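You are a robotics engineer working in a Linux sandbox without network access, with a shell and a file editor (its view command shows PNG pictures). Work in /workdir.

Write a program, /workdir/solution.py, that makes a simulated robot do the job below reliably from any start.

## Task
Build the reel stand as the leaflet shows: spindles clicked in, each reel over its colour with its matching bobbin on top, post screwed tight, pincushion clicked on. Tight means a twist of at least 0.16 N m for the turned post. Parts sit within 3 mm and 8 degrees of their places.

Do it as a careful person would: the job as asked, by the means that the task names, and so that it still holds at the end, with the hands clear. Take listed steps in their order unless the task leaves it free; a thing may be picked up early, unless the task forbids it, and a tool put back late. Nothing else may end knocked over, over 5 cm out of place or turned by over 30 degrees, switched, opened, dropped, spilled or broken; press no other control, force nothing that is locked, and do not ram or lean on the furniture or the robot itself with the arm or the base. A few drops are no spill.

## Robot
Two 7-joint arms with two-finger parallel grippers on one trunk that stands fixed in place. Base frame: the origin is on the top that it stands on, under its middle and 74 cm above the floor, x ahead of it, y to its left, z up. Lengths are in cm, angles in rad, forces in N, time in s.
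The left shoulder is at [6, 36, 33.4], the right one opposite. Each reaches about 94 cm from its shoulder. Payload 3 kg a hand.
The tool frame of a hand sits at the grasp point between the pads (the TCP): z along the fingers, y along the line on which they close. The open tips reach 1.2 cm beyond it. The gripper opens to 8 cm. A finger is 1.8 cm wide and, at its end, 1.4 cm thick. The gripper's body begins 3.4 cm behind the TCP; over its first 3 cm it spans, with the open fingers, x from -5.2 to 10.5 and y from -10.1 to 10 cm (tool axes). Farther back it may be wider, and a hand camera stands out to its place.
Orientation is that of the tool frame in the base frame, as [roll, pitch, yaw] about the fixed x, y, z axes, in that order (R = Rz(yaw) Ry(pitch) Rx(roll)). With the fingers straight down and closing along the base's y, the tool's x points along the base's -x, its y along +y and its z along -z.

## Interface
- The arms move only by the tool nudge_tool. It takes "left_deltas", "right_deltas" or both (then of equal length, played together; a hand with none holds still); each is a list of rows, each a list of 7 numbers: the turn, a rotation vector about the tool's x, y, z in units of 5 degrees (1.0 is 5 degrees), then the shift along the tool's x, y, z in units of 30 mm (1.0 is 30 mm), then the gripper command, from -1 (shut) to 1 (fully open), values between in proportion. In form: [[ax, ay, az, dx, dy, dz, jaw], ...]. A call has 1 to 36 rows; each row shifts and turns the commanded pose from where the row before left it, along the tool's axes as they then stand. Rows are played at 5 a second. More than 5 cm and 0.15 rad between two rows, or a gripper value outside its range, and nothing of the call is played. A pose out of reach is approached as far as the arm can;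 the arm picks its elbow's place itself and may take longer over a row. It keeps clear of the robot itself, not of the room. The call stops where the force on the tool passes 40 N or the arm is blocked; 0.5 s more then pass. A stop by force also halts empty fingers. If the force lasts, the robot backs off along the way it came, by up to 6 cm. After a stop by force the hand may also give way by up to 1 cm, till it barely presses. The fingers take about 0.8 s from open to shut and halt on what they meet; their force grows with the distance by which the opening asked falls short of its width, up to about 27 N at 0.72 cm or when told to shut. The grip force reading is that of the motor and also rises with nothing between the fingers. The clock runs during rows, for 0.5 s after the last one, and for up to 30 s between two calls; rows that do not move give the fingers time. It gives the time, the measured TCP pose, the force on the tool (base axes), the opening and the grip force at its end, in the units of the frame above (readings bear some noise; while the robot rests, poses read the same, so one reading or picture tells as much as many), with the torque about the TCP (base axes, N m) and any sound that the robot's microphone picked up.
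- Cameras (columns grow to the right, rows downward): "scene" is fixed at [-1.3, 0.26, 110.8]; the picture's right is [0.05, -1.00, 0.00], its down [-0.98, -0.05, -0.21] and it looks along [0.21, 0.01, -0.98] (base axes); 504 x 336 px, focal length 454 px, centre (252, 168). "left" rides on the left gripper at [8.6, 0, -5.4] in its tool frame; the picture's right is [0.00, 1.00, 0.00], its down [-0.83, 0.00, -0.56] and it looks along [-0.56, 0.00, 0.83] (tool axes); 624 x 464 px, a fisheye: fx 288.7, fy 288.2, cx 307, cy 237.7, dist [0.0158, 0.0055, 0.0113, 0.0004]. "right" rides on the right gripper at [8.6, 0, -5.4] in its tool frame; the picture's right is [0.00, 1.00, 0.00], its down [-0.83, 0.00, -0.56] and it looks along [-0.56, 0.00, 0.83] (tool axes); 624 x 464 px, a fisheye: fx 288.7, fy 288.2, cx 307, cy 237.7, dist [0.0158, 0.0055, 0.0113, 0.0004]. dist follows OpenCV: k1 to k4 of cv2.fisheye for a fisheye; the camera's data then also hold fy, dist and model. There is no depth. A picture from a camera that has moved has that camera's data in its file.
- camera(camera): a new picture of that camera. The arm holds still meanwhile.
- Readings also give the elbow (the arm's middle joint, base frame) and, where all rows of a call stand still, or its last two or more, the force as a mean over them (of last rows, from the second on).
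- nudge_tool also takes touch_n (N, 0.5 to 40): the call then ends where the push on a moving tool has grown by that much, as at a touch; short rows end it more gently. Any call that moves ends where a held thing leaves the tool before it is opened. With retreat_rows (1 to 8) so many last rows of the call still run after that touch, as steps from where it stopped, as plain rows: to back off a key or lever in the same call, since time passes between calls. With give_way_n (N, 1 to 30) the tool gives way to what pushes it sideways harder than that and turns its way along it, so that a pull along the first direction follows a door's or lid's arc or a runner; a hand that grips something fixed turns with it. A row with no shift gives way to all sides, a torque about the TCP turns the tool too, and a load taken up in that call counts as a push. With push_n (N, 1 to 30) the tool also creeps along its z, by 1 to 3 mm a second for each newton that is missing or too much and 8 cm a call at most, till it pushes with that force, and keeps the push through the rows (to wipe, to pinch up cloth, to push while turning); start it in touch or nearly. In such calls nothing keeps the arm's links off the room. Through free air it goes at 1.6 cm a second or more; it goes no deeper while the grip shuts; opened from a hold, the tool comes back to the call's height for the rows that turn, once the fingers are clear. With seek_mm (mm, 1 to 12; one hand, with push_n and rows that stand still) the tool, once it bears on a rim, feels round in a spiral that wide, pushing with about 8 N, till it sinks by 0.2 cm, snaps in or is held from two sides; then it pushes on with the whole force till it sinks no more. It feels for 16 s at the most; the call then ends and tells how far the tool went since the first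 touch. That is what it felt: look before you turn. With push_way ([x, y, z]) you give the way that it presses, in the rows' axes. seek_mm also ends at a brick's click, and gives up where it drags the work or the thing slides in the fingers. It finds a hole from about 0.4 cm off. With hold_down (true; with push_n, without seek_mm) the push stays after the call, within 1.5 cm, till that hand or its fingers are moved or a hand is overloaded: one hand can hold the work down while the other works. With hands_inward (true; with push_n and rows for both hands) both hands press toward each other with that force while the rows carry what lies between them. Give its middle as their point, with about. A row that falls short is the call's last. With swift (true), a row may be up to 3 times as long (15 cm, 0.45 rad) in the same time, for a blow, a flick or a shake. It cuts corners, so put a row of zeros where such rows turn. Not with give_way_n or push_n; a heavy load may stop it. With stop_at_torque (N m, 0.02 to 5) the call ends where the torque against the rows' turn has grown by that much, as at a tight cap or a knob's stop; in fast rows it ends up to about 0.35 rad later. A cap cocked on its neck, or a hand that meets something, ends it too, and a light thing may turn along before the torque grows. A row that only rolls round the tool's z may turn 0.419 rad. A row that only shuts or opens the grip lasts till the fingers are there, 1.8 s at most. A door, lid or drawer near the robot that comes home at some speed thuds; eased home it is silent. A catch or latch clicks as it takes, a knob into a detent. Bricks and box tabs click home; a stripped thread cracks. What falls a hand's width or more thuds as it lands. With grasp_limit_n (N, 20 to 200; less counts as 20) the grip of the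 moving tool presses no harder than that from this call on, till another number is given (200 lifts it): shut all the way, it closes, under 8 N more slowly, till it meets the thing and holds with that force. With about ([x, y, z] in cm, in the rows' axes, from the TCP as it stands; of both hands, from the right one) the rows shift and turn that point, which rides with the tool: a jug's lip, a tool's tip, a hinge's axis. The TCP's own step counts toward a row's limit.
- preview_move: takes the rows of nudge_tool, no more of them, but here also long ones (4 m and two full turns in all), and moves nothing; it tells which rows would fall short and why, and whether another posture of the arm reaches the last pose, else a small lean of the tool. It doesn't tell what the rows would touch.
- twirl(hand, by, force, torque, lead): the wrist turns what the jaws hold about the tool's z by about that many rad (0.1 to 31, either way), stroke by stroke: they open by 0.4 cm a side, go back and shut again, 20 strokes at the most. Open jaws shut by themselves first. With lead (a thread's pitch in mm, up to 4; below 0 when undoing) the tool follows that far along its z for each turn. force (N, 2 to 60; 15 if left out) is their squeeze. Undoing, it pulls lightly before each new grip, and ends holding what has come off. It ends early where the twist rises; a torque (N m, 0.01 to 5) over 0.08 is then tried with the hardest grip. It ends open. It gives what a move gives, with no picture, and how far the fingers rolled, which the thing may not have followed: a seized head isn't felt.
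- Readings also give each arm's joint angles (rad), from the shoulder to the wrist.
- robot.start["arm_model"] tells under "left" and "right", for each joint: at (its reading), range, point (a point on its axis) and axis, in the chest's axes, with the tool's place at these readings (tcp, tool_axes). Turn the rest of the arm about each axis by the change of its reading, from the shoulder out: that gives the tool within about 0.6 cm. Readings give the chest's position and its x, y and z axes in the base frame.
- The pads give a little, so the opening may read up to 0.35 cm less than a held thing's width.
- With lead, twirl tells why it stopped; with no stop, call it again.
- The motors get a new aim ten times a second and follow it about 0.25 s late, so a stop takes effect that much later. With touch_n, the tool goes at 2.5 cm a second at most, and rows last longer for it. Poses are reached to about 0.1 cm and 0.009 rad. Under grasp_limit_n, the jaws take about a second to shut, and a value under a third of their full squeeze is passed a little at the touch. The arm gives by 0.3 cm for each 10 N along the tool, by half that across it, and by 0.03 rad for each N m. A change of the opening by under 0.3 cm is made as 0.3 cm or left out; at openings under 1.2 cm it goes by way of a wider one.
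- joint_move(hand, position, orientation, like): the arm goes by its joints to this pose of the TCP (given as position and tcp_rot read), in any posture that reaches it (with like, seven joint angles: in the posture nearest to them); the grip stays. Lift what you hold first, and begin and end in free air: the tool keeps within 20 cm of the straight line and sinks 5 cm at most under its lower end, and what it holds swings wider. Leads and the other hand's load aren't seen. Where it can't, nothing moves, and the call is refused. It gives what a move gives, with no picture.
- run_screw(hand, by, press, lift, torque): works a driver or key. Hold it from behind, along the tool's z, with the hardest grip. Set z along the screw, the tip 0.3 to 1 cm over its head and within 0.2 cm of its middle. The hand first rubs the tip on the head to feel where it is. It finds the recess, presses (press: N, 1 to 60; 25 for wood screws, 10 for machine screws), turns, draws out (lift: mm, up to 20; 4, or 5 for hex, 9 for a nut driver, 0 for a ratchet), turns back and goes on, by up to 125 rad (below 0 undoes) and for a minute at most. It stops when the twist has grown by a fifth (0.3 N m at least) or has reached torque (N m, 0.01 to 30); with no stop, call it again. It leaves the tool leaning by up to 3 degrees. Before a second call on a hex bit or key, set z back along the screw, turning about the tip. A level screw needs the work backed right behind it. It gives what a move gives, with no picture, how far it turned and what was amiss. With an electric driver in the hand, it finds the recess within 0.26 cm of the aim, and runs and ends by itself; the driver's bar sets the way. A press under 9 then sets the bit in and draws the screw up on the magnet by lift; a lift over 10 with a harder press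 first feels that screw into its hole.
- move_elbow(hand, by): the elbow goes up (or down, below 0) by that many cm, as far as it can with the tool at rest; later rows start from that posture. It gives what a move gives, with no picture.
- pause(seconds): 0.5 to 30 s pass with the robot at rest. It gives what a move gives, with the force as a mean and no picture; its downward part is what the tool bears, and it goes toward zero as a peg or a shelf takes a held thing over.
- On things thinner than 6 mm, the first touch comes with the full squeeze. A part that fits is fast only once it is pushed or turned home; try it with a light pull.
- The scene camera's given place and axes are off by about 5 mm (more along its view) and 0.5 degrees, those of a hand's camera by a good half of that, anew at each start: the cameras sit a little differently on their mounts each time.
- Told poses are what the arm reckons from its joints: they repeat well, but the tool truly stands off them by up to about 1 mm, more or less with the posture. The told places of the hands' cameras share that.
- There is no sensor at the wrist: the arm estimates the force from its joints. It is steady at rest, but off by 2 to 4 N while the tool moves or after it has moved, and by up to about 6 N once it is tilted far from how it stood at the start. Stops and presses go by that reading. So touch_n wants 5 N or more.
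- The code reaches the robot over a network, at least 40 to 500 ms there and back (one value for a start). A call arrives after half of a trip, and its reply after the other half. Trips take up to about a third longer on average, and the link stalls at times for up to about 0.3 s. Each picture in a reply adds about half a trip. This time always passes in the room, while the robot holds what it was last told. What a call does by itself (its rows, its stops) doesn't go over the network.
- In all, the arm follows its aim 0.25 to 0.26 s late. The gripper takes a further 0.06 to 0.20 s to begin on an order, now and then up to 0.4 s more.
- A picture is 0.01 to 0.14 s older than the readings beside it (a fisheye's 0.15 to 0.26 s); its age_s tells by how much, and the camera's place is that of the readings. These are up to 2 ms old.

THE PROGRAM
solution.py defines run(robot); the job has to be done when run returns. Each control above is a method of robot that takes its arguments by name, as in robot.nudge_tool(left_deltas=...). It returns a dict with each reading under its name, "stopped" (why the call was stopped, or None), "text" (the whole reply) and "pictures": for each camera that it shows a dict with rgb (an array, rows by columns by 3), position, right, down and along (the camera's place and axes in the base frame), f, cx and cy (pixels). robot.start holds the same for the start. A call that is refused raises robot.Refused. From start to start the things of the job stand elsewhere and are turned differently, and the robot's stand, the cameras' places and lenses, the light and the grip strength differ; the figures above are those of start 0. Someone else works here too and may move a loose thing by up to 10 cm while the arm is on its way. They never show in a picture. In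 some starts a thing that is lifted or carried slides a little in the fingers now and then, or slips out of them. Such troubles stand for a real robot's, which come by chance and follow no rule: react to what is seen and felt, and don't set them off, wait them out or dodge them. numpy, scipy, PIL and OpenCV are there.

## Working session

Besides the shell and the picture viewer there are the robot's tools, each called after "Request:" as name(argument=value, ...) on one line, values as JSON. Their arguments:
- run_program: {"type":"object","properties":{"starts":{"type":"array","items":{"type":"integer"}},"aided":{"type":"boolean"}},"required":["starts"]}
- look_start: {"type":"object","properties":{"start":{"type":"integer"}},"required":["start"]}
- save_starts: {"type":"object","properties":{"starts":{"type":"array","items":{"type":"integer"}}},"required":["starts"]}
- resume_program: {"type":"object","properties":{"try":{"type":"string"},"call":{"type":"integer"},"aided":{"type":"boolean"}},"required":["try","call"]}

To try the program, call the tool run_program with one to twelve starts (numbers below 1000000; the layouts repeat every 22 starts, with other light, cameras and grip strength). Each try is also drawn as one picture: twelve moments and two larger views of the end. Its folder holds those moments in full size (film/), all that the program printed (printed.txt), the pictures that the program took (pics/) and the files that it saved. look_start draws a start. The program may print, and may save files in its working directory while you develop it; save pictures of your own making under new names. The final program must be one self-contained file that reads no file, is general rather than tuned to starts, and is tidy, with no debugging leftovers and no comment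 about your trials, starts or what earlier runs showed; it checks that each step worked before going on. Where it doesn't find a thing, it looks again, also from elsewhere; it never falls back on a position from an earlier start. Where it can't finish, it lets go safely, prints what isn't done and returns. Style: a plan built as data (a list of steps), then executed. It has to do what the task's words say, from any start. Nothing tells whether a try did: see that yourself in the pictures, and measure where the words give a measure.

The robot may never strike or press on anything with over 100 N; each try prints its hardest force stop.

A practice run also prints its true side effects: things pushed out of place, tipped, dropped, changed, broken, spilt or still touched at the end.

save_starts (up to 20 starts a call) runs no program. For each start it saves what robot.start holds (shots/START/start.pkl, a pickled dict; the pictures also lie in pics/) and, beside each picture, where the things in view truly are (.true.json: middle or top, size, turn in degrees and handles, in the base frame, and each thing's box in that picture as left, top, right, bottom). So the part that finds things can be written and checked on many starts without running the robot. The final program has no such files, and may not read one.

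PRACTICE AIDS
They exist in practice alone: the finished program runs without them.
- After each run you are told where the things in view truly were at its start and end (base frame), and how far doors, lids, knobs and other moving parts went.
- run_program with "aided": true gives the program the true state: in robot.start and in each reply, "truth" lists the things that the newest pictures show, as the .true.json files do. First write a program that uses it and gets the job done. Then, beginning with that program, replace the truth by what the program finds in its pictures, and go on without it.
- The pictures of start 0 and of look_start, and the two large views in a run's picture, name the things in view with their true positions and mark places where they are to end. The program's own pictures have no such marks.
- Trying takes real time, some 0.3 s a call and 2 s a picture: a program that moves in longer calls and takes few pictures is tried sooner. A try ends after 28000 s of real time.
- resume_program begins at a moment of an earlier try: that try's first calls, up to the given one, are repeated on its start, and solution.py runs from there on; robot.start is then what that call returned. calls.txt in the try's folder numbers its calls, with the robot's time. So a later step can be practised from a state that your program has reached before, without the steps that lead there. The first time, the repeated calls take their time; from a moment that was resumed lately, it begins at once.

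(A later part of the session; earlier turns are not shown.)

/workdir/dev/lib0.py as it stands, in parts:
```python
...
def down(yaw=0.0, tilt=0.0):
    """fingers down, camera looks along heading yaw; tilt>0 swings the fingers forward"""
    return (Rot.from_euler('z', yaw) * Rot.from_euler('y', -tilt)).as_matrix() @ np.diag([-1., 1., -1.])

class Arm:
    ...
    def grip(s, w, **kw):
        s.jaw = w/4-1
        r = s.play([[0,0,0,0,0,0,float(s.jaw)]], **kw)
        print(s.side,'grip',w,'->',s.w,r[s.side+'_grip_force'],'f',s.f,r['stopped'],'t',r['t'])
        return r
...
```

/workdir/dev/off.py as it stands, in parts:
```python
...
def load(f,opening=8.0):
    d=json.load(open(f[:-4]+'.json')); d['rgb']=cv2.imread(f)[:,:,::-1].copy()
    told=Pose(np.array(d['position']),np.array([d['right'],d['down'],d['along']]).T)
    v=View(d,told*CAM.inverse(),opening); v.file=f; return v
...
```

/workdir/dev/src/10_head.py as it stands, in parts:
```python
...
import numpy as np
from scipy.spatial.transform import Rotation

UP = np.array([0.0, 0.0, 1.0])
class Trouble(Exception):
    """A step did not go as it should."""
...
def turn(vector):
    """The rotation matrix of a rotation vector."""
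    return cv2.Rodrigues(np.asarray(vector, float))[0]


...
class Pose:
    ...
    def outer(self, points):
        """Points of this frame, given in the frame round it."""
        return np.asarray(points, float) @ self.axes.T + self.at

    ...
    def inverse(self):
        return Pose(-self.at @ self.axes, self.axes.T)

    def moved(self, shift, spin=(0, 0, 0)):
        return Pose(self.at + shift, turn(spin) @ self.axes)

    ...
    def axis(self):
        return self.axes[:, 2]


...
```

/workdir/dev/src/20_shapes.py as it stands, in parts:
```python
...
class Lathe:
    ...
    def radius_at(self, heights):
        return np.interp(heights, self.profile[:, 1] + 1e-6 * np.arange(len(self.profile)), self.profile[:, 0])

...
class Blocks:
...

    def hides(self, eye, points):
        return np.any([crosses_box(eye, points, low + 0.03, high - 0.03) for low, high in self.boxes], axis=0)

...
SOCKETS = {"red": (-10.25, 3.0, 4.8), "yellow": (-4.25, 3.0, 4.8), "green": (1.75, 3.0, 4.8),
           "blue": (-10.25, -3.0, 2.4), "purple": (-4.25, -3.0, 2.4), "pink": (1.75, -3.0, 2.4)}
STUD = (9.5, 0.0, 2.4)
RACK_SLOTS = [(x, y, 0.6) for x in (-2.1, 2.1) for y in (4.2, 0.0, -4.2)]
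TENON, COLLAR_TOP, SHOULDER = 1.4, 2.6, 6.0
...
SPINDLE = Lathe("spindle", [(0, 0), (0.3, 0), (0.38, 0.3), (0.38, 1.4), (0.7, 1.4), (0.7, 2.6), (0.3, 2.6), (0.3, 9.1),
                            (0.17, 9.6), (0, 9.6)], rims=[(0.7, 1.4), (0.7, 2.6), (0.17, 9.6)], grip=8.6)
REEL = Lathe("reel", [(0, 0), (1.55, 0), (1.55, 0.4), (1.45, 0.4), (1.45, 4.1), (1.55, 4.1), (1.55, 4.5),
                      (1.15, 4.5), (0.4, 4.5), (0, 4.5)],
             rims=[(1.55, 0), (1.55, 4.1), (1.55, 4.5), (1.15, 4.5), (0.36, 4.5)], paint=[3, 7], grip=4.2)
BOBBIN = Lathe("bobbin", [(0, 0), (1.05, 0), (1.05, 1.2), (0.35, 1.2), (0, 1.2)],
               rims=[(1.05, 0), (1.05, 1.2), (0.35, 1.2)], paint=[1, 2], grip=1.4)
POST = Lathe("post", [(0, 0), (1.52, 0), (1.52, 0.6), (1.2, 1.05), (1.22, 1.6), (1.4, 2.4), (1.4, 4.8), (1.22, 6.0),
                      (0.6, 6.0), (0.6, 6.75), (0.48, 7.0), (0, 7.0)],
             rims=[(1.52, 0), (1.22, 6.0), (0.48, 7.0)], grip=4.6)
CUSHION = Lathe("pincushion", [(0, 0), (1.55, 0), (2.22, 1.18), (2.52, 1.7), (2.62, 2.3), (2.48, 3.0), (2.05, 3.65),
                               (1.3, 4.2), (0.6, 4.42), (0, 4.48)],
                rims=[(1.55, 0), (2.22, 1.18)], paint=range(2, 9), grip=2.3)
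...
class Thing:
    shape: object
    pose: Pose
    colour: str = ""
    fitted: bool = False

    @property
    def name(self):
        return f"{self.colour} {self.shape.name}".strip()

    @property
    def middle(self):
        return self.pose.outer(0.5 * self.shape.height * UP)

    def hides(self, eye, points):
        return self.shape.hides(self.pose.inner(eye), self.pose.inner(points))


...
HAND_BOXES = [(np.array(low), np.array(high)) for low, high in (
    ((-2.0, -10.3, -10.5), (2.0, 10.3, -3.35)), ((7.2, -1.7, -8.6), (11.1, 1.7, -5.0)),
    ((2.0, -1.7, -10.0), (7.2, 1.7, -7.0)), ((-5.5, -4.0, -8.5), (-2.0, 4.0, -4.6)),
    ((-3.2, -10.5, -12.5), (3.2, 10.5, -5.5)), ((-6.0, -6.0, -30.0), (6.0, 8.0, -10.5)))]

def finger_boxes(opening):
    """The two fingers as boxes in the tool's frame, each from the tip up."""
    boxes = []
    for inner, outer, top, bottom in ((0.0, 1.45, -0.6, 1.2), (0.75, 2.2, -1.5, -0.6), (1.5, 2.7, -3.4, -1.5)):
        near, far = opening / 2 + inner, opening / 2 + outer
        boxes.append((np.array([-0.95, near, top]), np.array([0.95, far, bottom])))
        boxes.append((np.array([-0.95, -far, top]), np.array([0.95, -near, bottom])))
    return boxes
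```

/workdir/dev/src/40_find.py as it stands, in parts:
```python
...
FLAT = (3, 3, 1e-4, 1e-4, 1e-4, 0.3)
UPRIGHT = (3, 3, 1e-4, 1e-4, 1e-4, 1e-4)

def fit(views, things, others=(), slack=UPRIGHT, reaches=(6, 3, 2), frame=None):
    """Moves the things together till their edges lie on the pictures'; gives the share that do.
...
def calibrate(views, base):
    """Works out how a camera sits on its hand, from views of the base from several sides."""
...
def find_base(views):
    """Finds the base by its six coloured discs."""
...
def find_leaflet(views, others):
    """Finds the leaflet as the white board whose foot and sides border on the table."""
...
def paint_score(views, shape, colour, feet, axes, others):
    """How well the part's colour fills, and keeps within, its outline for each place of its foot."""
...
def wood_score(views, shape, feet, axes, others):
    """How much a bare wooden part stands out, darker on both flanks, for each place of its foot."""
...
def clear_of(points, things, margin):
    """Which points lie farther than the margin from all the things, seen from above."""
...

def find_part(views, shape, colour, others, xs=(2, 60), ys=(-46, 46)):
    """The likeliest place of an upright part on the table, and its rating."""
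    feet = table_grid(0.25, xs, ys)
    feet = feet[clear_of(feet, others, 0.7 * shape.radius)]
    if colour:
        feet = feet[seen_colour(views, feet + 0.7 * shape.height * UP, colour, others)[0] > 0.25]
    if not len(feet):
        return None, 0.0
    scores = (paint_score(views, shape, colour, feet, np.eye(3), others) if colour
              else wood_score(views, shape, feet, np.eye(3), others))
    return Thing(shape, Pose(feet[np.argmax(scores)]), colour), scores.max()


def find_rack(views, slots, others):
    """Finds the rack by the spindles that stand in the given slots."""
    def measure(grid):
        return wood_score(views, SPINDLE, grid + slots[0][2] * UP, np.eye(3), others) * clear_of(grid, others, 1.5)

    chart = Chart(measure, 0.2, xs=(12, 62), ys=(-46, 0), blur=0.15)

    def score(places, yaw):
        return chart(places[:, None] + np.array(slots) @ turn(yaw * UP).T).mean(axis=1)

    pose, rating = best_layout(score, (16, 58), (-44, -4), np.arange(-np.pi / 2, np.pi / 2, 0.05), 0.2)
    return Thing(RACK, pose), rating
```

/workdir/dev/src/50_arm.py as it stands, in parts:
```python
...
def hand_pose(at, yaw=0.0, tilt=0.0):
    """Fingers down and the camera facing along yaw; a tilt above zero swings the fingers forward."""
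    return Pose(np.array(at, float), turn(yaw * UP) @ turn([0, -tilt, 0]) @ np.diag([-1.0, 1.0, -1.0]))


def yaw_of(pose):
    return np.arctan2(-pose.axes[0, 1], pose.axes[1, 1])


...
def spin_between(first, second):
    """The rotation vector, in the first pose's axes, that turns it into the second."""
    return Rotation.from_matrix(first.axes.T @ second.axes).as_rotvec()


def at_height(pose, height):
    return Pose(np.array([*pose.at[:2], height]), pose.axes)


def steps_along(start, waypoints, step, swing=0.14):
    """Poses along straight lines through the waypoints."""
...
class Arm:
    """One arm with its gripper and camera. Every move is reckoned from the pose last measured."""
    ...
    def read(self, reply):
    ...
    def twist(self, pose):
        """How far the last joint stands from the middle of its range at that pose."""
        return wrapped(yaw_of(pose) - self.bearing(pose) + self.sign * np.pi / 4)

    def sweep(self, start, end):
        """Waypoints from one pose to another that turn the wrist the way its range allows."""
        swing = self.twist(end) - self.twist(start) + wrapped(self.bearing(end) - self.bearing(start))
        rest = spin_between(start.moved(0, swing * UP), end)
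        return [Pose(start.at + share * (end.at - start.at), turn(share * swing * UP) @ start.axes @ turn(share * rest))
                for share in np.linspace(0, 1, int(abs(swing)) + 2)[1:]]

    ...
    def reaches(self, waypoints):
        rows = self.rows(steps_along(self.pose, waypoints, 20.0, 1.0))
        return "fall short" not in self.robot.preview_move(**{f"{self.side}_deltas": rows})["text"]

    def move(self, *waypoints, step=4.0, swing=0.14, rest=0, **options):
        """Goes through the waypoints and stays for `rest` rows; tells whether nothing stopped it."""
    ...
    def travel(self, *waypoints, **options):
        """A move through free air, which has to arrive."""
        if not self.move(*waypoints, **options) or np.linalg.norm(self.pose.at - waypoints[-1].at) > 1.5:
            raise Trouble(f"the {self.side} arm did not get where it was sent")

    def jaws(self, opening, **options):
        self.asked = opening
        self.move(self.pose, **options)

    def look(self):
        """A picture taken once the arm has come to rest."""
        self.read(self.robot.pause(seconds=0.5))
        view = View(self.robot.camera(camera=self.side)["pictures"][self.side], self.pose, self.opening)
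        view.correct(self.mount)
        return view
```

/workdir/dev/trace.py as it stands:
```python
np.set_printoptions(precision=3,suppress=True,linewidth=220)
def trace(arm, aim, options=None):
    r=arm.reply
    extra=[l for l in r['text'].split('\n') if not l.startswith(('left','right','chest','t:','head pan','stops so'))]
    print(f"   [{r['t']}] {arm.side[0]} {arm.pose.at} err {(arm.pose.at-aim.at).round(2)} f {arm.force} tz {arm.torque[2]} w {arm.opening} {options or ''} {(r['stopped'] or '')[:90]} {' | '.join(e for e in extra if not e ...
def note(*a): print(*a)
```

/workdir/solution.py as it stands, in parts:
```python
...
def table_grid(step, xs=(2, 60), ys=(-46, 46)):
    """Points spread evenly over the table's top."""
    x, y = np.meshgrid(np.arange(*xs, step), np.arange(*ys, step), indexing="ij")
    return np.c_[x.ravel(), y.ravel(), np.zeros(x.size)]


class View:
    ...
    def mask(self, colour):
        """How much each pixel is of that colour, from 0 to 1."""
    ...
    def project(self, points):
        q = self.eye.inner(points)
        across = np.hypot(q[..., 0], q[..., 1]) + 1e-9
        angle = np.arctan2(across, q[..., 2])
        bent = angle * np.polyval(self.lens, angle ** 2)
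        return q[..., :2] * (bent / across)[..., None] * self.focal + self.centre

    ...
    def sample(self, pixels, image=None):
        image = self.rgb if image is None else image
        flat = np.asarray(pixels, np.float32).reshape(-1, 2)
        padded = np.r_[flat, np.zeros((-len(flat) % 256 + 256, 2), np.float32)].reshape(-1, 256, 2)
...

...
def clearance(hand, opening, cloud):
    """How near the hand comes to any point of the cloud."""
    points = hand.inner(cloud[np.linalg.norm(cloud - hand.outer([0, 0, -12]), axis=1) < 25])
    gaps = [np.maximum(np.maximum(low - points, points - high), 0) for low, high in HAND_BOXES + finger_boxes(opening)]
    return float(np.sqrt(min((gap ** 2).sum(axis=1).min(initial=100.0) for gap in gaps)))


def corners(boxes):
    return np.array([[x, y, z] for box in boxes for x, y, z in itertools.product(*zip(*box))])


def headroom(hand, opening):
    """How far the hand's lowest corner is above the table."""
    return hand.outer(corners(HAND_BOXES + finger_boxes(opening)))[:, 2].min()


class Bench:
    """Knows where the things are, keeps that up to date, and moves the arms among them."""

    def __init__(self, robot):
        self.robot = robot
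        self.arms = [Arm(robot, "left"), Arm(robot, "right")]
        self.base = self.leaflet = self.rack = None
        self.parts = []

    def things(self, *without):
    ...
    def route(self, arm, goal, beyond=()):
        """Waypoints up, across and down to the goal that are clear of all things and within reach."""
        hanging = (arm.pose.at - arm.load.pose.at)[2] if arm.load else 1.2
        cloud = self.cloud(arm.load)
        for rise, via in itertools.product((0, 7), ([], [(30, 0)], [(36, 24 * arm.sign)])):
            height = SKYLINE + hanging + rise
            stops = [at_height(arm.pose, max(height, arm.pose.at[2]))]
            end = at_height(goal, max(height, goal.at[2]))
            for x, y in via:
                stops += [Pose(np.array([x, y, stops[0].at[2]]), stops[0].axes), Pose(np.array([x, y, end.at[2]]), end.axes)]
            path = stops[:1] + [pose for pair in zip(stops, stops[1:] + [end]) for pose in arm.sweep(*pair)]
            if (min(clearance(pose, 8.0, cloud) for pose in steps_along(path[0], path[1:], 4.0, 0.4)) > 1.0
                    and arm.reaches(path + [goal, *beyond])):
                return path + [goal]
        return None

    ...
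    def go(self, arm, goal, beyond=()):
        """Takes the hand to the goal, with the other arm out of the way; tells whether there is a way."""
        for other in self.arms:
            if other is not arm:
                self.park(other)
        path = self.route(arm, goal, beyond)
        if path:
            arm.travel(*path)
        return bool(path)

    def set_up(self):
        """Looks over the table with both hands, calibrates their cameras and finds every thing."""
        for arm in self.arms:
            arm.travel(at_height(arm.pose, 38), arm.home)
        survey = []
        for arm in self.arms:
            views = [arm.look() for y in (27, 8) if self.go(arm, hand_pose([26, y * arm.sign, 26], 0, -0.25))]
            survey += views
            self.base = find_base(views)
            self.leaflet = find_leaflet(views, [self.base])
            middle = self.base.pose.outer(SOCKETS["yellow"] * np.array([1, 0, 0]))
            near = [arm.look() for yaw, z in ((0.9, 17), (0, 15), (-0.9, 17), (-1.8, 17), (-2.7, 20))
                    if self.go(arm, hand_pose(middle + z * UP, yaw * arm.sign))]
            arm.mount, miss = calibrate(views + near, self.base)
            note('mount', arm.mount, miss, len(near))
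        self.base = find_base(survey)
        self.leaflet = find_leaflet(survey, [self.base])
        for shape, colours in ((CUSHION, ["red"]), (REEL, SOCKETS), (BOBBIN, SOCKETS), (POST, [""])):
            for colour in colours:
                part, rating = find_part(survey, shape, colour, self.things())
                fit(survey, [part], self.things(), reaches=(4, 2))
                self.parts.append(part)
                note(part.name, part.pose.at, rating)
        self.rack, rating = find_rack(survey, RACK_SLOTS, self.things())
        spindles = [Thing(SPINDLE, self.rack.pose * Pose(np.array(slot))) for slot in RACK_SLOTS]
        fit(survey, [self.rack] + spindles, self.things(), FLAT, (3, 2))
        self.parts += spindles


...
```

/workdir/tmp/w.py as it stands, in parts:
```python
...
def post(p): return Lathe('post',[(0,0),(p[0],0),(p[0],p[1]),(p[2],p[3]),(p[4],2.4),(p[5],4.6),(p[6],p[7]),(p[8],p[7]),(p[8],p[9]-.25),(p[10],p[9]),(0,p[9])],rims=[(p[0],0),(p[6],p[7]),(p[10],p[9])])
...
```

Request:
resume_program(try="019_start0", call=190)

```text
start 0: the program ran to its end; ended at 555 s after 39 calls; force stops 0; side effects: none; picture: runs/020_start0/film.png
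truly, at the start (base frame, cm): stepped base middle [26.5, -1.9, 2.4], turned -114.0 degrees; red reel middle [40.7, 17.8, 2.3], turned -166.0 degrees; red bobbin middle [13.9, -24.8, 0.6], turned -168.0 degrees; yellow reel middle [17.5, 18.3, 2.3], turned 157.0 degrees; yellow bobbin middle [18.3, -20.3, 0.6], turned -160.0 degrees; green reel middle [20.8, 35.1, 2.3], turned 166.0 degrees; green bobbin middle [26.2, -19.7, 0.6], turned 176.0 degrees; blue reel middle [20.6, 24.7, 2.3], turned -166.0 degrees; blue bobbin middle [28.7, -27.2, 0.6], turned 178.0 degrees; purple reel middle [30.9, 17.6, 2.3], turned 175.0 degrees; purple bobbin middle [24.3, -24.4, 0.6], turned 160.0 degrees; pink reel middle [27.4, 25.0, 2.3], turned 155.0 degrees; pink bobbin middle [42.9, -8.8, 0.6], turned 161.0 degrees; spindle middle [36.3, -23.2, 5.4], turned -163.0 degrees; spindle middle [37.5, -27.2, 5.4], turned -163.0 degrees; spindle middle [38.8, -31.3, 5.4], turned -163.0 degrees
truly, at the end (base frame, cm): stepped base middle [28.1, -2.7, 2.4], turned -126.0 degrees; red reel middle [40.7, 17.8, 2.3], turned -166.0 degrees; red bobbin middle [13.9, -24.8, 0.6], turned -168.0 degrees; yellow reel middle [17.5, 18.3, 2.3], turned 157.0 degrees; yellow bobbin middle [18.3, -20.3, 0.6], turned -160.0 degrees; green reel middle [20.8, 35.1, 2.3], turned 166.0 degrees; green bobbin middle [26.2, -19.7, 0.6], turned 176.0 degrees; blue reel middle [20.6, 24.7, 2.3], turned -166.0 degrees; blue bobbin middle [28.7, -27.2, 0.6], turned 178.0 degrees; purple reel middle [30.9, 17.6, 2.3], turned 175.0 degrees; purple bobbin middle [24.3, -24.4, 0.6], turned 160.0 degrees; pink reel middle [27.4, 25.0, 2.3], turned 155.0 degrees; pink bobbin middle [42.9, -8.8, 0.6], turned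 161.0 degrees; spindle middle [36.3, -23.2, 5.4], turned -163.0 degrees; spindle middle [37.5, -27.2, 5.4], turned -163.0 degrees; spindle middle [38.8, -31.3, 5.4], turned -163.0 degrees
20 0.25 0.18 [ 22.42 -10.64   0.31] 1.78 [-1.3 -1.5  5.3] 0.05 2.67 16.5 467.2 ['stopped in row 2 (right hand): the torque grew by the amount asked; the commanded pose is now the measured one']
20 0.35 0.21 [ 22.62 -10.61   0.38] 0.61 [-3.5  2.2  2.5] 0.3 2.73 15.4 478.6 []
20 0.45 0.17 [ 22.55 -10.57   0.33] 0.6 [-6.7  0.1  5.1] 0.28 2.73 15.7 491.6 []
20 0.55 0.03 [ 22.59 -10.58   0.35] 0.6 [ 2.2 -1.4 -1. ] 0.17 2.73 15.4 503.0 []
200 0.45 0.07 [ 22.56 -10.59   0.35] 1.16 [ 1.9  0.8 -0.5] 0.02 2.67 26.8 512.3 ['stopped in row 14 (right hand): the torque grew by the amount asked; the commanded pose is now the measured on']
200 0.6 0.07 [ 22.58 -10.56   0.38] 0.64 [-2.6 -1.2  5.3] 0.2 2.65 27.4 524.7 ['stopped in row 25 (right hand): the torque grew by the amount asked; the commanded pose is now the measured on']
200 0.8 0.17 [ 22.57 -10.62   0.34] 0.61 [ 0.4 -0.7  1.8] 0.6 2.67 27.3 536.3 []
200 1.2 0.0 [ 22.54 -10.61   0.34] 0.61 [0.2 0.7 0.3] 0.49 2.65 27.0 546.6 []
200 0.3 -0.01 [ 22.49 -10.64   0.42] 1.68 [ 2.  -1.7  0.1] -0.1 2.65 26.9 552.5 ['stopped in row 4 (right hand): the torque grew by the amount asked; the commanded pose is now the measured one']
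```

```bash
cd /workdir
python3 - <<'E'
s=open('dev/src/40_find.py').read()
a=s.index('def find_part('); b=s.index('def find_rack(')
s=s[:a]+'''def rate(views, part, feet, others):
    """How well the part, turned as it is, fits the pictures with its foot at each of these places."""
    if part.colour:
        return paint_score(views, part.shape, part.colour, feet, part.pose.axes, others)
    return wood_score(views, part.shape, feet, part.pose.axes, others)


def find_part(views, part, others, around=None, within=0.0):
    """The likeliest pose of a part that stands upright on the table, and its rating."""
    feet = table_grid(0.25) if around is None else table_grid(0.2, *(around[:2, None] + [-within, within]))
    if part.colour:
        marks = feet + 0.7 * part.shape.height * UP
        feet = feet[np.max([view.sample(view.project(marks), view.mask(part.colour)) for view in views], axis=0) > 0.4]
    feet = feet[clear_of(feet, others, 0.7 * part.shape.radius)]
    if not len(feet):
        return part.pose, 0.0
    scores = rate(views, replace(part, pose=Pose(feet[0])), feet, others)
    return Pose(feet[np.argmax(scores)]), scores.max()


'''+s[b:]
s=s.replace("UPRIGHT = (3, 3, 1e-4, 1e-4, 1e-4, 1e-4)","LEVEL = (3, 3, 3, 1e-4, 1e-4, 0.3)\nUPRIGHT = (3, 3, 1e-4, 1e-4, 1e-4, 1e-4)")
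open('dev/src/40_find.py','w').write(s)
E
cat > dev/src/60_bench.py <<'E'
# ---------------------------------------------------------------- the table and what is on it

SKYLINE = 14.5


def clearance(hand, opening, cloud):
    """How near the hand comes to any point of the cloud."""
    points = hand.inner(cloud[np.linalg.norm(cloud - hand.outer([0, 0, -12]), axis=1) < 22])
    gaps = [np.maximum(np.maximum(low - points, points - high), 0) for low, high in HAND_BOXES + finger_boxes(opening)]
    return float(np.sqrt(min((gap ** 2).sum(axis=1).min(initial=100.0) for gap in gaps)))


def headroom(hand, opening):
    """How far the hand's lowest corner is above the table."""
    return hand.outer(corners(HAND_BOXES + finger_boxes(opening)))[:, 2].min()


class Bench:
    """Knows where the things are, keeps that up to date, and moves the arms among them."""

    def __init__(self, robot):
        self.arms = [Arm(robot, "left"), Arm(robot, "right")]
        self.base = self.leaflet = self.rack = None
        self.parts = []

    def things(self, *without):
        return [thing for thing in [self.base, self.leaflet, self.rack, *self.parts] if thing and thing not in without]

    def cloud(self, *without):
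        return np.vstack([thing.pose.outer(thing.shape.cloud) for thing in self.things(*without)] + [np.zeros((0, 3))])

    def group(self, carrier):
        """The base or the rack with the parts that sit on it."""
        return [carrier] + [part for part in self.parts if part.on is carrier]

    def route(self, arm, goal, beyond=()):
        """Waypoints up, across and down to the goal that are clear of all things and within reach."""
        hanging = arm.pose.at[2] - arm.load.pose.outer(arm.load.shape.cloud)[:, 2].min() if arm.load else 1.2
        cloud = self.cloud(arm.load)
        for rise, via in itertools.product((0, 7), ([], [(30, 0)], [(38, 24 * arm.sign)])):
            height = SKYLINE + hanging + rise
            start, end = (at_height(pose, max(height, pose.at[2])) for pose in (arm.pose, goal))
            stops = [start] + [Pose(np.array([x, y, pose.at[2]]), pose.axes) for x, y in via for pose in (start, end)]
            path = [start] + [pose for pair in zip(stops, stops[1:] + [end]) for pose in arm.sweep(*pair)]
            if (min(clearance(pose, arm.asked, cloud) for pose in steps_along(start, path[1:], 4.0, 0.4)) > 1.0
                    and arm.reaches(path + [goal, *beyond])):
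                return path + [goal]
        return None

    def park(self, arm):
        if np.linalg.norm(arm.pose.at - arm.home.at) > 3:
            arm.travel(*(self.route(arm, arm.home) or [at_height(arm.pose, 38), arm.home]))

    def go(self, arm, goal, beyond=()):
        """Takes the hand to the goal, with the other arm out of the way; tells whether there is a way."""
        for other in self.arms:
            if other is not arm:
                self.park(other)
        path = self.route(arm, goal, beyond)
        if path:
            arm.travel(*path)
        return bool(path)

    def set_up(self):
        """Looks over the table with both hands, calibrates their cameras and finds every thing."""
        for arm in self.arms:
            arm.travel(at_height(arm.pose, 38), arm.home)
        survey = []
        for arm in self.arms:
            views = [arm.look() for y in (27, 8) if self.go(arm, hand_pose([26, y * arm.sign, 26], 0, -0.25))]
            survey += views
            self.base = find_base(views)
            self.leaflet = find_leaflet(views, [self.base])
            middle = self.base.pose.outer(SOCKETS["yellow"] * np.array([1, 0, 0]))
            near = [arm.look() for yaw, z in ((0.9, 17), (0, 15), (-0.9, 17), (-1.8, 17), (-2.7, 20))
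                    if self.go(arm, hand_pose(middle + z * UP, yaw * arm.sign))]
            arm.mount, miss = calibrate(views + near, self.base)
            note('mount', arm.mount, miss, len(near))
        self.base = find_base(survey)
        self.leaflet = find_leaflet(survey, [self.base])
        for shape, colours in ((CUSHION, ["red"]), (REEL, SOCKETS), (BOBBIN, SOCKETS), (POST, [""])):
            for colour in colours:
                part = Thing(shape, Pose(np.zeros(3)), colour)
                part.pose, rating = find_part(survey, part, self.things())
                fit(survey, [part], self.things(), reaches=(4, 2))
                self.parts.append(part)
                note(part.name, part.pose.at, rating)
        self.rack, rating = find_rack(survey, RACK_SLOTS, self.things())
        spindles = [Thing(SPINDLE, self.rack.pose * Pose(np.array(slot)), on=self.rack) for slot in RACK_SLOTS]
        fit(survey, [self.rack] + spindles, self.things(), FLAT, (3, 2))
        self.parts += spindles

    def refit(self, carrier, view):
        """Corrects the place of the base or the rack from a close view; tells whether it is there."""
        group = self.group(carrier)
        copies = [replace(thing) for thing in group]
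        quality = fit([view], copies, self.things(*group), LEVEL if carrier is self.base else FLAT, (6, 3, 2))
        note('refit', carrier.name, (copies[0].pose.at - carrier.pose.at).round(2), round(quality, 2))
        if quality > 0.5:
            for thing, copy in zip(group, copies):
                thing.pose = copy.pose
        return quality > 0.5

    def confirm(self, part, view):
        """Corrects a loose part's place from a close view; tells whether it is there."""
        if part.on:
            return self.refit(part.on, view)
        pose, rating = find_part([view], part, self.things(part), part.pose.at, 2.0)
        copy = replace(part, pose=pose)
        quality = fit([view], [copy], self.things(part), reaches=(8, 4, 2))
        note('confirm', part.name, (copy.pose.at - part.pose.at).round(2), round(rating, 2), round(quality, 2))
        if rating > 0.3 and quality > 0.45:
            part.pose = copy.pose
        return rating > 0.3 and quality > 0.45

    def free_spots(self, part):
        """Places on the table with room round them where both a hand and the part fit, best first."""
        spots = table_grid(2.0, (14, 46), (-34, 35))
        room = cKDTree(self.cloud(part)[:, :2]).query(spots[:, :2])[0]
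        inner = np.min([np.linalg.norm(spots - arm.foot, axis=1) for arm in self.arms], axis=0)
        merit = np.minimum(room, 7.0) - 0.06 * np.linalg.norm(spots - part.pose.at * [1, 1, 0], axis=1)
        good = (room > part.shape.radius + 2.0) & (inner > 21) & (np.linalg.norm(spots, axis=1) > 20)
        return spots[good][np.argsort(-merit[good])]


E
cat > dev/src/70_job.py <<'E'
# ---------------------------------------------------------------- the job

@dataclass(frozen=True, eq=False)
class Step:
    """One part to be put on: where its foot ends on the base, and from how far above that it is engaged."""
    label: str
    shape: Lathe
    colour: str
    seat: np.ndarray
    entry: float
    fastening: str


UPPER_ROW, LOWER_ROW = ("green", "yellow", "red"), ("pink", "purple", "blue")
REEL_SEAT, SPINDLE_TIP = COLLAR_TOP - TENON, SPINDLE.height - TENON
PLAN = [
    *(Step(f"spindle in the {colour} socket", SPINDLE, "", SOCKETS[colour] - TENON * UP, TENON, "click")
      for colour in LOWER_ROW + UPPER_ROW),
    *(Step(f"{colour} {shape.name} on its spindle", shape, colour, SOCKETS[colour] + rise * UP, SPINDLE_TIP - rise, "rest")
      for row in (UPPER_ROW, LOWER_ROW) for shape, rise in ((REEL, REEL_SEAT), (BOBBIN, REEL_SEAT + REEL.height))
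      for colour in row),
    Step("post screwed onto the stud", POST, "", np.array(STUD), 1.4, "screw"),
    Step("pincushion clicked onto the post", CUSHION, "red", STUD + SHOULDER * UP, 1.0, "click"),
]

# Ways to take a standing part, plainest first: the hand's lean, and how far the part stands ahead of
# and beside the TCP. The leaning ones reach parts that stand close to an arm's foot.
TAKES = [(0, 0, 0), (0.3, 0, 0), (0.45, 0.3, 0), (0.55, 0.6, 0), (-0.4, 0, 0), (-0.7, 0, 0),
         (0.55, 0.6, 2.2), (0.55, 0.6, -2.2)]


def open_for(shape):
    return 2 * shape.radius_at(min(shape.grip, shape.height - 0.5)) + 1.7


class Builder:
    def __init__(self, robot):
        self.bench = Bench(robot)

    def options(self, arms, pose, hold, opening, cloud):
        """Hand poses that have the part at that pose, with any turn about its axis; roomy and easy ones first."""
        found = []
        for spin in np.arange(0, 2 * np.pi, np.pi / 24):
            hand = pose * Pose(np.zeros(3), turn(spin * UP)) * hold.inverse()
            strains = [(arm.strain(hand), arm) for arm in arms]
            if headroom(hand, opening) > 0.1 and min(strain for strain, _ in strains) < 1.05:
                room = min(clearance(hand.moved(lift * UP), opening, cloud) for lift in (0, 2))
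                found += [(min(room, 1.2) - 0.6 * strain - 0.05 * abs(arm.twist(hand)), arm, hand)
                          for strain, arm in strains if strain < 1.05 and room > 0.3]
        return [option[1:] for option in sorted(found, key=lambda option: -option[0])]

    def hover_over(self, part):
        """Brings an open hand over the part; gives the arm and the pose in which it is to grip."""
        shape, cloud = part.shape, self.bench.cloud(part)
        arms = sorted(self.bench.arms, key=lambda arm: arm.sign * part.pose.at[1])
        for lean, ahead, beside in TAKES:
            height = max(shape.grip - (0.7 if lean and shape is REEL else 0), 1.35 + 0.6 * abs(lean))
            hold = hand_pose([-ahead, -beside, height], 0, lean).inverse()
            opening = min(open_for(shape) + 2 * abs(beside), 8.0)
            for arm in arms:
                for _, hand in self.options([arm], part.pose, hold, opening, cloud)[:5]:
                    arm.asked = opening
                    if self.bench.go(arm, at_height(hand, part.top + 2.6), [hand]):
                        note('take', part.name, arm.side, (lean, ahead, beside), round(yaw_of(hand), 2), 'room', round(clearance(hand, opening, cloud), 2), 'strain', round(arm.strain(hand), 2))
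                        return arm, hand
        raise Trouble(f"no hand can get at the {part.name}")

    def pick_up(self, part):
        arm, hand = self.hover_over(part)
        expected = part.pose.at
        if not self.bench.confirm(part, arm.look()):
            raise Trouble(f"the {part.name} is not where it was")
        hand = hand.moved(part.pose.at - expected)
        if clearance(hand, arm.asked, self.bench.cloud(part)) < 0.15:
            raise Trouble(f"there is no room for the fingers at the {part.name}")
        arm.travel(at_height(hand, arm.pose.at[2] - 0.6), step=1.0)
        if not arm.move(hand, step=0.6, touch_n=8):
            raise Trouble(f"the hand met something on its way to the {part.name}")
        arm.grip(part)
        arm.travel(arm.pose.moved(2.5 * UP), step=0.8)
        arm.check_grip()
        return arm

    def carry(self, arm, pose, above):
        """Brings the held part to that height above the pose; gives the hand's pose at the end of the way down."""
        opening = open_for(arm.load.shape) - 0.6
        for _, hand in self.options([arm], pose, arm.hold, opening, self.bench.cloud(arm.load))[:8]:
            if self.bench.go(arm, hand.moved(above * UP), [hand]):
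                arm.check_grip()
                note('carry', round(yaw_of(hand), 2), 'room', round(clearance(hand, opening, self.bench.cloud(arm.load)), 2), 'strain', round(arm.strain(hand), 2))
                return hand
        return None

    def let_go(self, arm):
        part, arm.load = arm.load, None
        arm.jaws(min(arm.opening + 1.2, 8.0))
        arm.travel(at_height(arm.pose, max(part.top + 3.0, arm.pose.at[2] + 3.0)), step=1.2)

    def set_down(self, arm):
        """Stands the held part on a free spot of the table."""
        part = arm.load
        for spot in self.bench.free_spots(part)[:30:3]:
            hand = self.carry(arm, Pose(spot), 1.5)
            if hand:
                arm.travel(hand.moved(0.6 * UP), step=0.5)
                arm.move(hand, step=0.15, touch_n=6)
                self.let_go(arm)
                part.pose = Pose(spot)
                return
        raise Trouble(f"there is no free spot for the {part.name}")

    def line_up(self, arm, step):
        """Holds the part just above its place; gives the hand's pose at which it is seated."""
        bench = self.bench
        if not self.carry(arm, bench.base.pose * Pose(step.seat), step.entry + 1.5):
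            raise Trouble("the hand has no way to that place")
        view = arm.look()
        if not bench.refit(bench.base, view):
            raise Trouble("the base is not where it was")
        held = replace(arm.load)
        quality = fit([view], [held], [], (0.3, 0.3, 0.3, 0.03, 0.03, 1e-4), (6, 3, 2), frame=arm.pose)
        note('held', arm.hold.at, (arm.pose.inverse() * held.pose).at - arm.hold.at, (arm.pose.inverse() * held.pose).axis, round(quality, 2))
        return arm.pose.moved(bench.base.pose.outer(step.seat) - arm.load.pose.at)

    def engage(self, arm, step, seated, short):
        """Lowers the part over or into its mate till it is `short` above its seat."""
        arm.travel(seated.moved((step.entry + 0.9) * UP), seated.moved((step.entry + 0.3) * UP), step=0.5)
        arm.move(seated.moved((step.entry - 0.5) * UP), step=0.15, touch_n=7)
        if arm.reply["stopped"] is None:
            arm.move(seated.moved(short * UP), step=0.4, touch_n=7)
        note('engaged at', (arm.pose.at - seated.at).round(2))
        if (arm.pose.at - seated.at)[2] > short + 0.4:
            raise Trouble(f"the {arm.load.name} did not slip into place")

    def rest(self, arm, step, seated):
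        self.engage(arm, step, seated, 0.1)

    def click(self, arm, step, seated):
        """Presses the part home, a little harder each time, till it snaps in."""
        self.engage(arm, step, seated, 0.4)
        for _ in range(14):
            arm.move(arm.pose.moved(-0.12 * UP))
            if "snap" in str(arm.reply.get("heard")):
                note('snap at', (arm.pose.at - seated.at).round(2))
                return
        raise Trouble(f"the {arm.load.name} did not click")

    def screw(self, arm, step, seated):
        """Turns the post in strokes that keep clear of the spindles, till it is tight."""
        self.engage(arm, step, seated, 0.45)
        post, arm.load = arm.load, None
        post.pose = self.bench.base.pose * Pose(step.seat)
        at, cloud, width = arm.pose.at * [0, 0, 1] + seated.at * [1, 1, 0], self.bench.cloud(post), arm.opening + 1.2

        def limit(way):
            yaw = yaw_of(arm.pose)
            while abs(yaw - yaw_of(arm.pose)) < 0.9:
                hand = hand_pose(at, yaw + 0.05 * way)
                if clearance(hand, width, cloud) < 0.8 or arm.strain(hand) > 0.9:
                    break
                yaw += 0.05 * way
            return hand_pose(at, yaw)

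        first, last, stops = limit(1), limit(-1), 0
        note('stroke', yaw_of(first), yaw_of(last))
        for _ in range(int(45 / np.linalg.norm(spin_between(first, last)))):
            arm.jaws(width)
            arm.travel(first)
            arm.jaws(0.0)
            arm.move(last, swing=0.055, stop_at_torque=0.3 + 0.05 * stops)
            stops = stops + 1 if "torque" in str(arm.reply["stopped"]) else 0
            if stops == 2:
                arm.load, arm.hold = post, arm.pose.inverse() * post.pose
                return
        raise Trouble("the post did not get tight")

    def do(self, step):
        bench = self.bench
        part = next(part for part in bench.parts
                    if part.shape is step.shape and part.colour == step.colour and part.on is not bench.base)
        arm = self.pick_up(part)
        if arm.hold.axis[2] > -0.98:
            self.set_down(arm)
            arm = self.pick_up(part)
        getattr(self, step.fastening)(arm, step, self.line_up(arm, step))
        self.let_go(arm)
        part.pose, part.on = bench.base.pose * Pose(step.seat), bench.base
        view = arm.look()
        bench.refit(bench.base, view)
        seen = replace(part)
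        quality = fit([view], [seen], bench.things(part), (0.1, 0.1, 3, 1e-4, 1e-4, 1e-4), (6, 3, 2))
        note('DONE', step.label, (seen.pose.at - part.pose.at).round(2), round(quality, 2))


def run(robot):
    builder = Builder(robot)
    builder.bench.set_up()
    for step in PLAN:
        builder.do(step)
    for arm in builder.bench.arms:
        builder.bench.park(arm)
E
python3 - <<'E'
s=open('dev/src/20_shapes.py').read()
s=s.replace("    fitted: bool = False\n","    on: object = None\n")
s=s.replace('''    def hides(self, eye, points):
        return self.shape.hides(self.pose''','''    @property
    def top(self):
        return self.pose.outer(self.shape.cloud)[:, 2].max()

    def hides(self, eye, points):
        return self.shape.hides(self.pose''')
s=s.replace("def finger_boxes(","""def corners(boxes):
    return np.array([corner for box in boxes for corner in itertools.product(*zip(*box))])


HAND_OUTLINE = np.vstack([np.linspace(start, end, 7) for box in HAND_BOXES[:5]
                          for start, end in itertools.combinations(corners([box]), 2)])


def finger_boxes(""")
open('dev/src/20_shapes.py','w').write(s)
s=open('dev/src/50_arm.py').read()
s=s.replace("    def sweep(self",'''    def strain(self, hand):
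        """A guess at how hard a pose is: 0 is easy, and over 1 is too near the robot itself or out of reach."""
        outline, wrist, other = hand.outer(HAND_OUTLINE), hand.outer([0, 0, -23]), self.foot * [1, -1, 1]

        def apart(points, foot):
            return np.linalg.norm((points - foot)[..., :2], axis=-1).min()

        shares = (abs(self.twist(hand)) / 2.75, 10.2 / min(apart(outline, self.foot), apart(outline, other)),
                  3.5 / apart(outline, 0), 19 / apart(wrist, other), 27 / apart(wrist, self.foot), apart(wrist, self.foot) / 80)
        return (max(*shares, 0.7) - 0.7) / 0.3

    def sweep(self''')
s=s.replace("    def look(self):",'''    def grip(self, part):
        """Shuts the fingers on the part, which centres it between them."""
        self.jaws(0.0)
        hold = self.pose.inverse() * part.pose
        self.load, self.hold, part.on = part, Pose(hold.at * [1, 0, 1], hold.axes), None
        self.check_grip()

    def check_grip(self):
        shape = self.load.shape
        if self.opening < shape.radius_at(min(shape.grip, shape.height - 0.5)):
            part, self.load = self.load, None
            raise Trouble(f"the {part.name} is not in the fingers")

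    def look(self):''')
open('dev/src/50_arm.py','w').write(s)
s=open('dev/src/10_head.py').read()
s=s.replace("from scipy.spatial.transform","from scipy.spatial import cKDTree\nfrom scipy.spatial.transform")
open('dev/src/10_head.py','w').write(s)
E
cat > dev/build.sh <<'E'
#!/bin/sh
# dev build (with traces) -> solution.py
cd /workdir; (cat dev/src/[1-9]*.py; echo; echo; cat dev/trace.py) > solution.py; python3 -c "import ast;ast.parse(open('solution.py').read())"
E
cat > dev/exp.sh <<'E'
#!/bin/sh
cd /workdir; cat dev/src/[1-9]*.py dev/trace.py - > solution.py
E
chmod +x dev/*.sh; dev/build.sh; python3 -c "exec(open('solution.py').read()); print(len(PLAN))"
```

```text
20
```

Request:
run_program(starts=[0], aided=true)

```text
start 0: the program crashed; ended at 366 s after 329 calls; force stops 0; side effects: ss bobbin green is still touched; picture: runs/021_start0/film.png
truly, at the start (base frame, cm): stepped base middle [26.5, -1.9, 2.4], turned -114.0 degrees; red reel middle [40.7, 17.8, 2.3], turned -166.0 degrees; red bobbin middle [13.9, -24.8, 0.6], turned -168.0 degrees; yellow reel middle [17.5, 18.3, 2.3], turned 157.0 degrees; yellow bobbin middle [18.3, -20.3, 0.6], turned -160.0 degrees; green reel middle [20.8, 35.1, 2.3], turned 166.0 degrees; green bobbin middle [26.2, -19.7, 0.6], turned 176.0 degrees; blue reel middle [20.6, 24.7, 2.3], turned -166.0 degrees; blue bobbin middle [28.7, -27.2, 0.6], turned 178.0 degrees; purple reel middle [30.9, 17.6, 2.3], turned 175.0 degrees; purple bobbin middle [24.3, -24.4, 0.6], turned 160.0 degrees; pink reel middle [27.4, 25.0, 2.3], turned 155.0 degrees; pink bobbin middle [42.9, -8.8, 0.6], turned 161.0 degrees; spindle middle [36.3, -23.2, 5.4], turned -163.0 degrees; spindle middle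 [37.5, -27.2, 5.4], turned -163.0 degrees; spindle middle [38.8, -31.3, 5.4], turned -163.0 degrees
truly, at the end (base frame, cm): stepped base middle [26.5, -2.0, 2.4], turned -114.0 degrees; red reel middle [33.4, 6.2, 8.3], turned -168.0 degrees; red bobbin middle [13.9, -24.8, 0.6], turned -168.0 degrees; yellow reel middle [30.9, 0.8, 8.3], turned 141.0 degrees; yellow bobbin middle [18.3, -20.3, 0.6], turned -160.0 degrees; green reel middle [28.6, -4.8, 8.3], turned 97.0 degrees; green bobbin middle [26.2, -19.7, 3.1], turned 176.0 degrees; blue reel middle [20.6, 24.7, 2.3], turned -166.0 degrees; blue bobbin middle [28.7, -27.2, 0.6], turned 178.0 degrees; purple reel middle [30.9, 17.6, 2.3], turned 175.0 degrees; purple bobbin middle [24.3, -24.4, 0.6], turned 160.0 degrees; pink reel middle [27.4, 25.0, 2.3], turned 155.0 degrees; pink bobbin middle [42.9, -8.8, 0.6], turned 161.0 degrees; spindle middle [23.0, -2.3, 5.8], turned -163.0 degrees; spindle middle [25.4, 3.2, 5.8], turned -157.0 degrees; spindle middle [27.9, 8.6, 5.8], turned -149.0 degrees
17.8   4.21] err [0.03 0.03 0.01] f [ 0.8 -0.7  0.3] tz 0.07 w 4.62 {'touch_n': 8}  
   [333.6] r [40.71 17.79  4.2 ] err [ 0.   -0.01 -0.01] f [ 0.8 -0.6  0.5] tz 0.08 w 3.05   
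   [334.9] r [40.7  17.79  6.68] err [-0.01  0.   -0.02] f [ 0.4 -1.4 -2.2] tz -0.05 w 3.05   
   [337.5] r [33.34  6.27 18.67] err [-0.04  0.03 -0.02] f [-0.8  1.2 -0.2] tz 0.13 w 3.05   
carry 1.81 room 0.55 strain 0.0
refit base [ 0.05  0.03 -0.01] 0.82
held [-0.018  0.     4.2  ] [-0.03  -0.047 -0.002] [ 0.009  0.001 -1.   ] 0.99
   [340.2] r [33.42  6.28 17.46] err [ 0.01  0.01 -0.03] f [-0.8 -1.4 -0.5] tz 0.21 w 3.05   
   [342.0] r [33.43  6.24 16.7 ] err [ 0.02 -0.03  0.01] f [0.6 0.1 0.5] tz 0.25 w 3.05 {'touch_n': 7}  
   [345.9] r [33.41  6.22 10.22] err [ 0.   -0.05 -0.07] f [0.1 0.  0.3] tz 0.17 w 3.05 {'touch_n': 7}  
engaged at [ 0.   -0.05  0.03]
   [346.9] r [33.42  6.21 10.22] err [ 0.01 -0.01  0.  ] f [ 0.2 -0.1  0.7] tz 0.17 w 4.24   
   [348.1] r [33.41  6.24 13.5 ] err [-0.01  0.03 -0.02] f [ 0.6 -0.1 -0.3] tz 0.03 w 4.24   
refit base [ 0.03 -0.04  0.02] 0.75
DONE red reel on its spindle [ 0.01  0.01 -0.01] 0.92
   [354.3] r [ 40.27 -52.13  41.96] err [ 0.27 -0.13 -0.04] f [ 1.7  0.9 -0.8] tz 0.07 w 4.24   
   [360.3] l [ 26.2  -19.55   3.63] err [-0.04  0.08 -0.17] f [ 1.2  0.4 -1.7] tz -0.08 w 3.81   
take green bobbin left (0, 0, 0) -1.96 room 1.59 strain 0.13
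confirm green bobbin [-0.02 -0.05 -0.  ] 0.78 0.91
   [362.2] l [ 26.28 -19.74   3.02] err [ 0.06 -0.06  0.01] f [ 0.4  0.  -0.1] tz 0.0 w 3.81   
   [363.5] l [ 26.21 -19.64   1.35] err [-0.01  0.04 -0.05] f [-0.2  0.2  0.8] tz 0.03 w 3.81 {'touch_n': 8}  
   [364.6] l [ 26.2  -19.65   1.36] err [-0.01 -0.01  0.01] f [-0.1  0.1  0.9] tz 0.03 w 1.97   
   [366.0] l [ 26.16 -19.63   3.83] err [-0.04  0.02 -0.03] f [ 0.1 -0.6 -1. ] tz 0.01 w 1.97   
Traceback (most recent call last):
  File "solution.py", line 1062, in run
    builder.do(step)
    ~~~~~~~~~~^^^^^^
  File "solution.py", line 1048, in do
    getattr(self, step.fastening)(arm, step, self.line_up(arm, step))
                                             ~~~~~~~~~~~~^^^^^^^^^^^
  File "solution.py", line 979, in line_up
    raise Trouble("the hand has no way to that place")
<run_path>.Trouble: the hand has no way to that place
```

```bash
cd /workdir; grep -v '^   \[' runs/021_start0/printed.txt | cut -c1-150 | sed -n '17,110p'; grep -B5 -A1 -m2 'snap at' runs/021_start0/printed.txt | cut -c1-150
```

```text
take spindle left (0, 0, 0) -1.92 room 1.33 strain 0.44
refit rack [ 0.   -0.01  0.  ] 0.88
carry -2.0 room 3.67 strain 0.0
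refit base [-0.04 -0.04  0.01] 0.93
held [-0.003 -0.     8.61 ] [-0.045  0.025  0.032] [-0.005 -0.001 -1.   ] 0.9
engaged at [-0.02  0.01  0.38]
snap at [ 0.03 -0.06 -0.01]
refit base [ 0.02  0.03 -0.  ] 0.93
DONE spindle in the pink socket [-0.01 -0.02 -0.05] 0.85
take spindle left (0, 0, 0) -1.92 room 1.33 strain 0.61
refit rack [-0.01  0.01 -0.  ] 0.88
carry -1.85 room 3.59 strain 0.03
refit base [-0.   -0.03 -0.01] 0.92
held [-0.081  0.     8.56 ] [-0.024  0.029  0.012] [-0.004 -0.001 -1.   ] 0.96
engaged at [-0.07 -0.05  0.47]
snap at [ 0.   -0.04 -0.01]
refit base [-0.02  0.   -0.01] 0.9
DONE spindle in the purple socket [0.   0.02 0.01] 0.87
take spindle left (0, 0, 0) -1.92 room 1.33 strain 0.78
refit rack [ 0.01 -0.05 -0.  ] 0.82
carry -1.74 room 3.5 strain 0.24
refit base [ 0.    0.01 -0.01] 0.89
held [0.047 0.    8.48 ] [ 0.027  0.007 -0.009] [-0.     0.001 -1.   ] 0.96
engaged at [ 0.08 -0.07  0.37]
snap at [ 0.08 -0.07  0.03]
refit base [-0.01  0.01  0.02] 0.91
DONE spindle in the blue socket [0.01 0.04 0.06] 0.99
take spindle left (0, 0, 0) -1.79 room 2.4 strain 0.48
refit rack [-0.01  0.04 -0.  ] 0.93
carry -1.86 room 3.43 strain 0.0
refit base [ 0.03 -0.04 -0.  ] 0.89
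held [0.01 0.   8.54] [-0.005  0.034 -0.001] [-0.01   0.001 -1.   ] 0.88
engaged at [-0.05  0.04  0.4 ]
snap at [ 0.03 -0.04 -0.01]
refit base [-0.02  0.03 -0.02] 0.87
DONE spindle in the green socket [ 0.01  0.01 -0.  ] 0.74
take spindle left (0, 0, 0) -1.79 room 2.4 strain 0.64
refit rack [-0.04  0.01 -0.  ] 0.92
carry -1.73 room 3.28 strain 0.0
refit base [ 0.   -0.02  0.02] 0.93
held [-0.038 -0.     8.62 ] [-0.028  0.024  0.018] [ 0.005 -0.    -1.   ] 0.93
engaged at [-0.07 -0.    0.4 ]
snap at [ 0.03 -0.07 -0.01]
refit base [-0.01  0.01 -0.01] 0.89
DONE spindle in the yellow socket [ 0.01  0.01 -0.  ] 0.79
take spindle left (0, 0, 0) -1.79 room 4.14 strain 0.81
refit rack [-0.01 -0.01 -0.  ] 0.87
carry -1.61 room 3.34 strain 0.0
refit base [ 0.02 -0.01 -0.01] 0.93
held [0.073 0.    8.6  ] [-0.004  0.032 -0.005] [-0.012 -0.001 -1.   ] 0.89
engaged at [-0.05 -0.03  0.39]
snap at [ 0.03 -0.05 -0.04]
refit base [-0.01  0.03  0.01] 0.92
DONE spindle in the red socket [-0.01  0.03  0.03] 0.88
take green reel right (0.45, 0.3, 0) 2.75 room 1.15 strain 0.67
confirm green reel [ 0.05 -0.05 -0.  ] 0.92 0.91
carry 1.97 room 1.15 strain 0.41
take green reel right (0, 0, 0) 2.09 room 3.21 strain 0.72
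confirm green reel [ 0.07  0.12 -0.  ] 0.73 0.89
carry 1.68 room 0.54 strain 0.0
refit base [0.05 0.   0.08] 0.88
held [-0.058  0.     4.19 ] [ 0.032 -0.045 -0.017] [ 0.002  0.009 -1.   ] 0.93
engaged at [ 0.02 -0.03 -0.01]
refit base [ 0.    0.   -0.05] 0.81
DONE green reel on its spindle [ 0.06 -0.03 -0.01] 0.96
take yellow reel right (0, 0, 0) 2.09 room 1.91 strain 0.67
confirm yellow reel [-0.01 -0.04 -0.  ] 0.79 0.87
carry 1.81 room 0.64 strain 0.0
refit base [-0.03 -0.   -0.01] 0.85
held [-0.008  0.     4.29 ] [-0.016 -0.004 -0.01 ] [-0.003  0.004 -1.   ] 0.92
engaged at [-0.05 -0.01  0.07]
refit base [ 0.01 -0.01 -0.01] 0.74
DONE yellow reel on its spindle [-0.05  0.03  0.01] 0.92
take red reel right (0, 0, 0) 1.83 room 1.51 strain 0.33
confirm red reel [-0.01 -0.03 -0.  ] 0.77 0.89
carry 1.81 room 0.55 strain 0.0
refit base [ 0.05  0.03 -0.01] 0.82
held [-0.018  0.     4.2  ] [-0.03  -0.047 -0.002] [ 0.009  0.001 -1.   ] 0.99
engaged at [ 0.   -0.05  0.03]
refit base [ 0.03 -0.04  0.02] 0.75
DONE red reel on its spindle [ 0.01  0.01 -0.01] 0.92
take green bobbin left (0, 0, 0) -1.96 room 1.59 strain 0.13
confirm green bobbin [-0.02 -0.05 -0.  ] 0.78 0.91
Traceback (most recent call last):
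  File "solution.py", line 1062, in run
    builder.do(step)
    ~~~~~~~~~~^^^^^^
  File "solution.py", line 1048, in do
    getattr(self, step.fastening)(arm, step, self.line_up(arm, step))
                                             ~~~~~~~~~~~~^^^^^^^^^^^
snap at [ 0.03 -0.06 -0.01]
   [107.9] l [23.05 -2.41  9.61] err [-0.01  0.03  0.  ] f [-0.5 -0.2 -2.8] tz 0.01 w 1.78   
--
   [130.1] l [25.41  3.17  9.75] err [-0.02 -0.01  0.02] f [-0.1  1.4 -2. ] tz 0.09 w 0.59   
   [130.9] l [25.41  3.18  9.66] err [0.   0.01 0.03] f [-0.8  1.  -1.7] tz 0.02 w 0.59   
   [131.7] l [25.44  3.15  9.65] err [ 0.03 -0.03  0.11] f [-1.4  1.6  1.3] tz -0.05 w 0.59   
   [132.4] l [25.51  3.12  9.64] err [ 0.07 -0.03  0.11] f [-1.5  2.   5.1] tz -0.05 w 0.59   
   [133.2] l [25.49  3.18  9.54] err [-0.02  0.06  0.02] f [-0.9  1.7 10.2] tz 0.02 w 0.59   heard: snap
snap at [ 0.   -0.04 -0.01]
   [135.0] l [25.48  3.18  9.53] err [-0.01  0.   -0.01] f [-0.8 -0.5 -1.3] tz 0.12 w 1.78   
```

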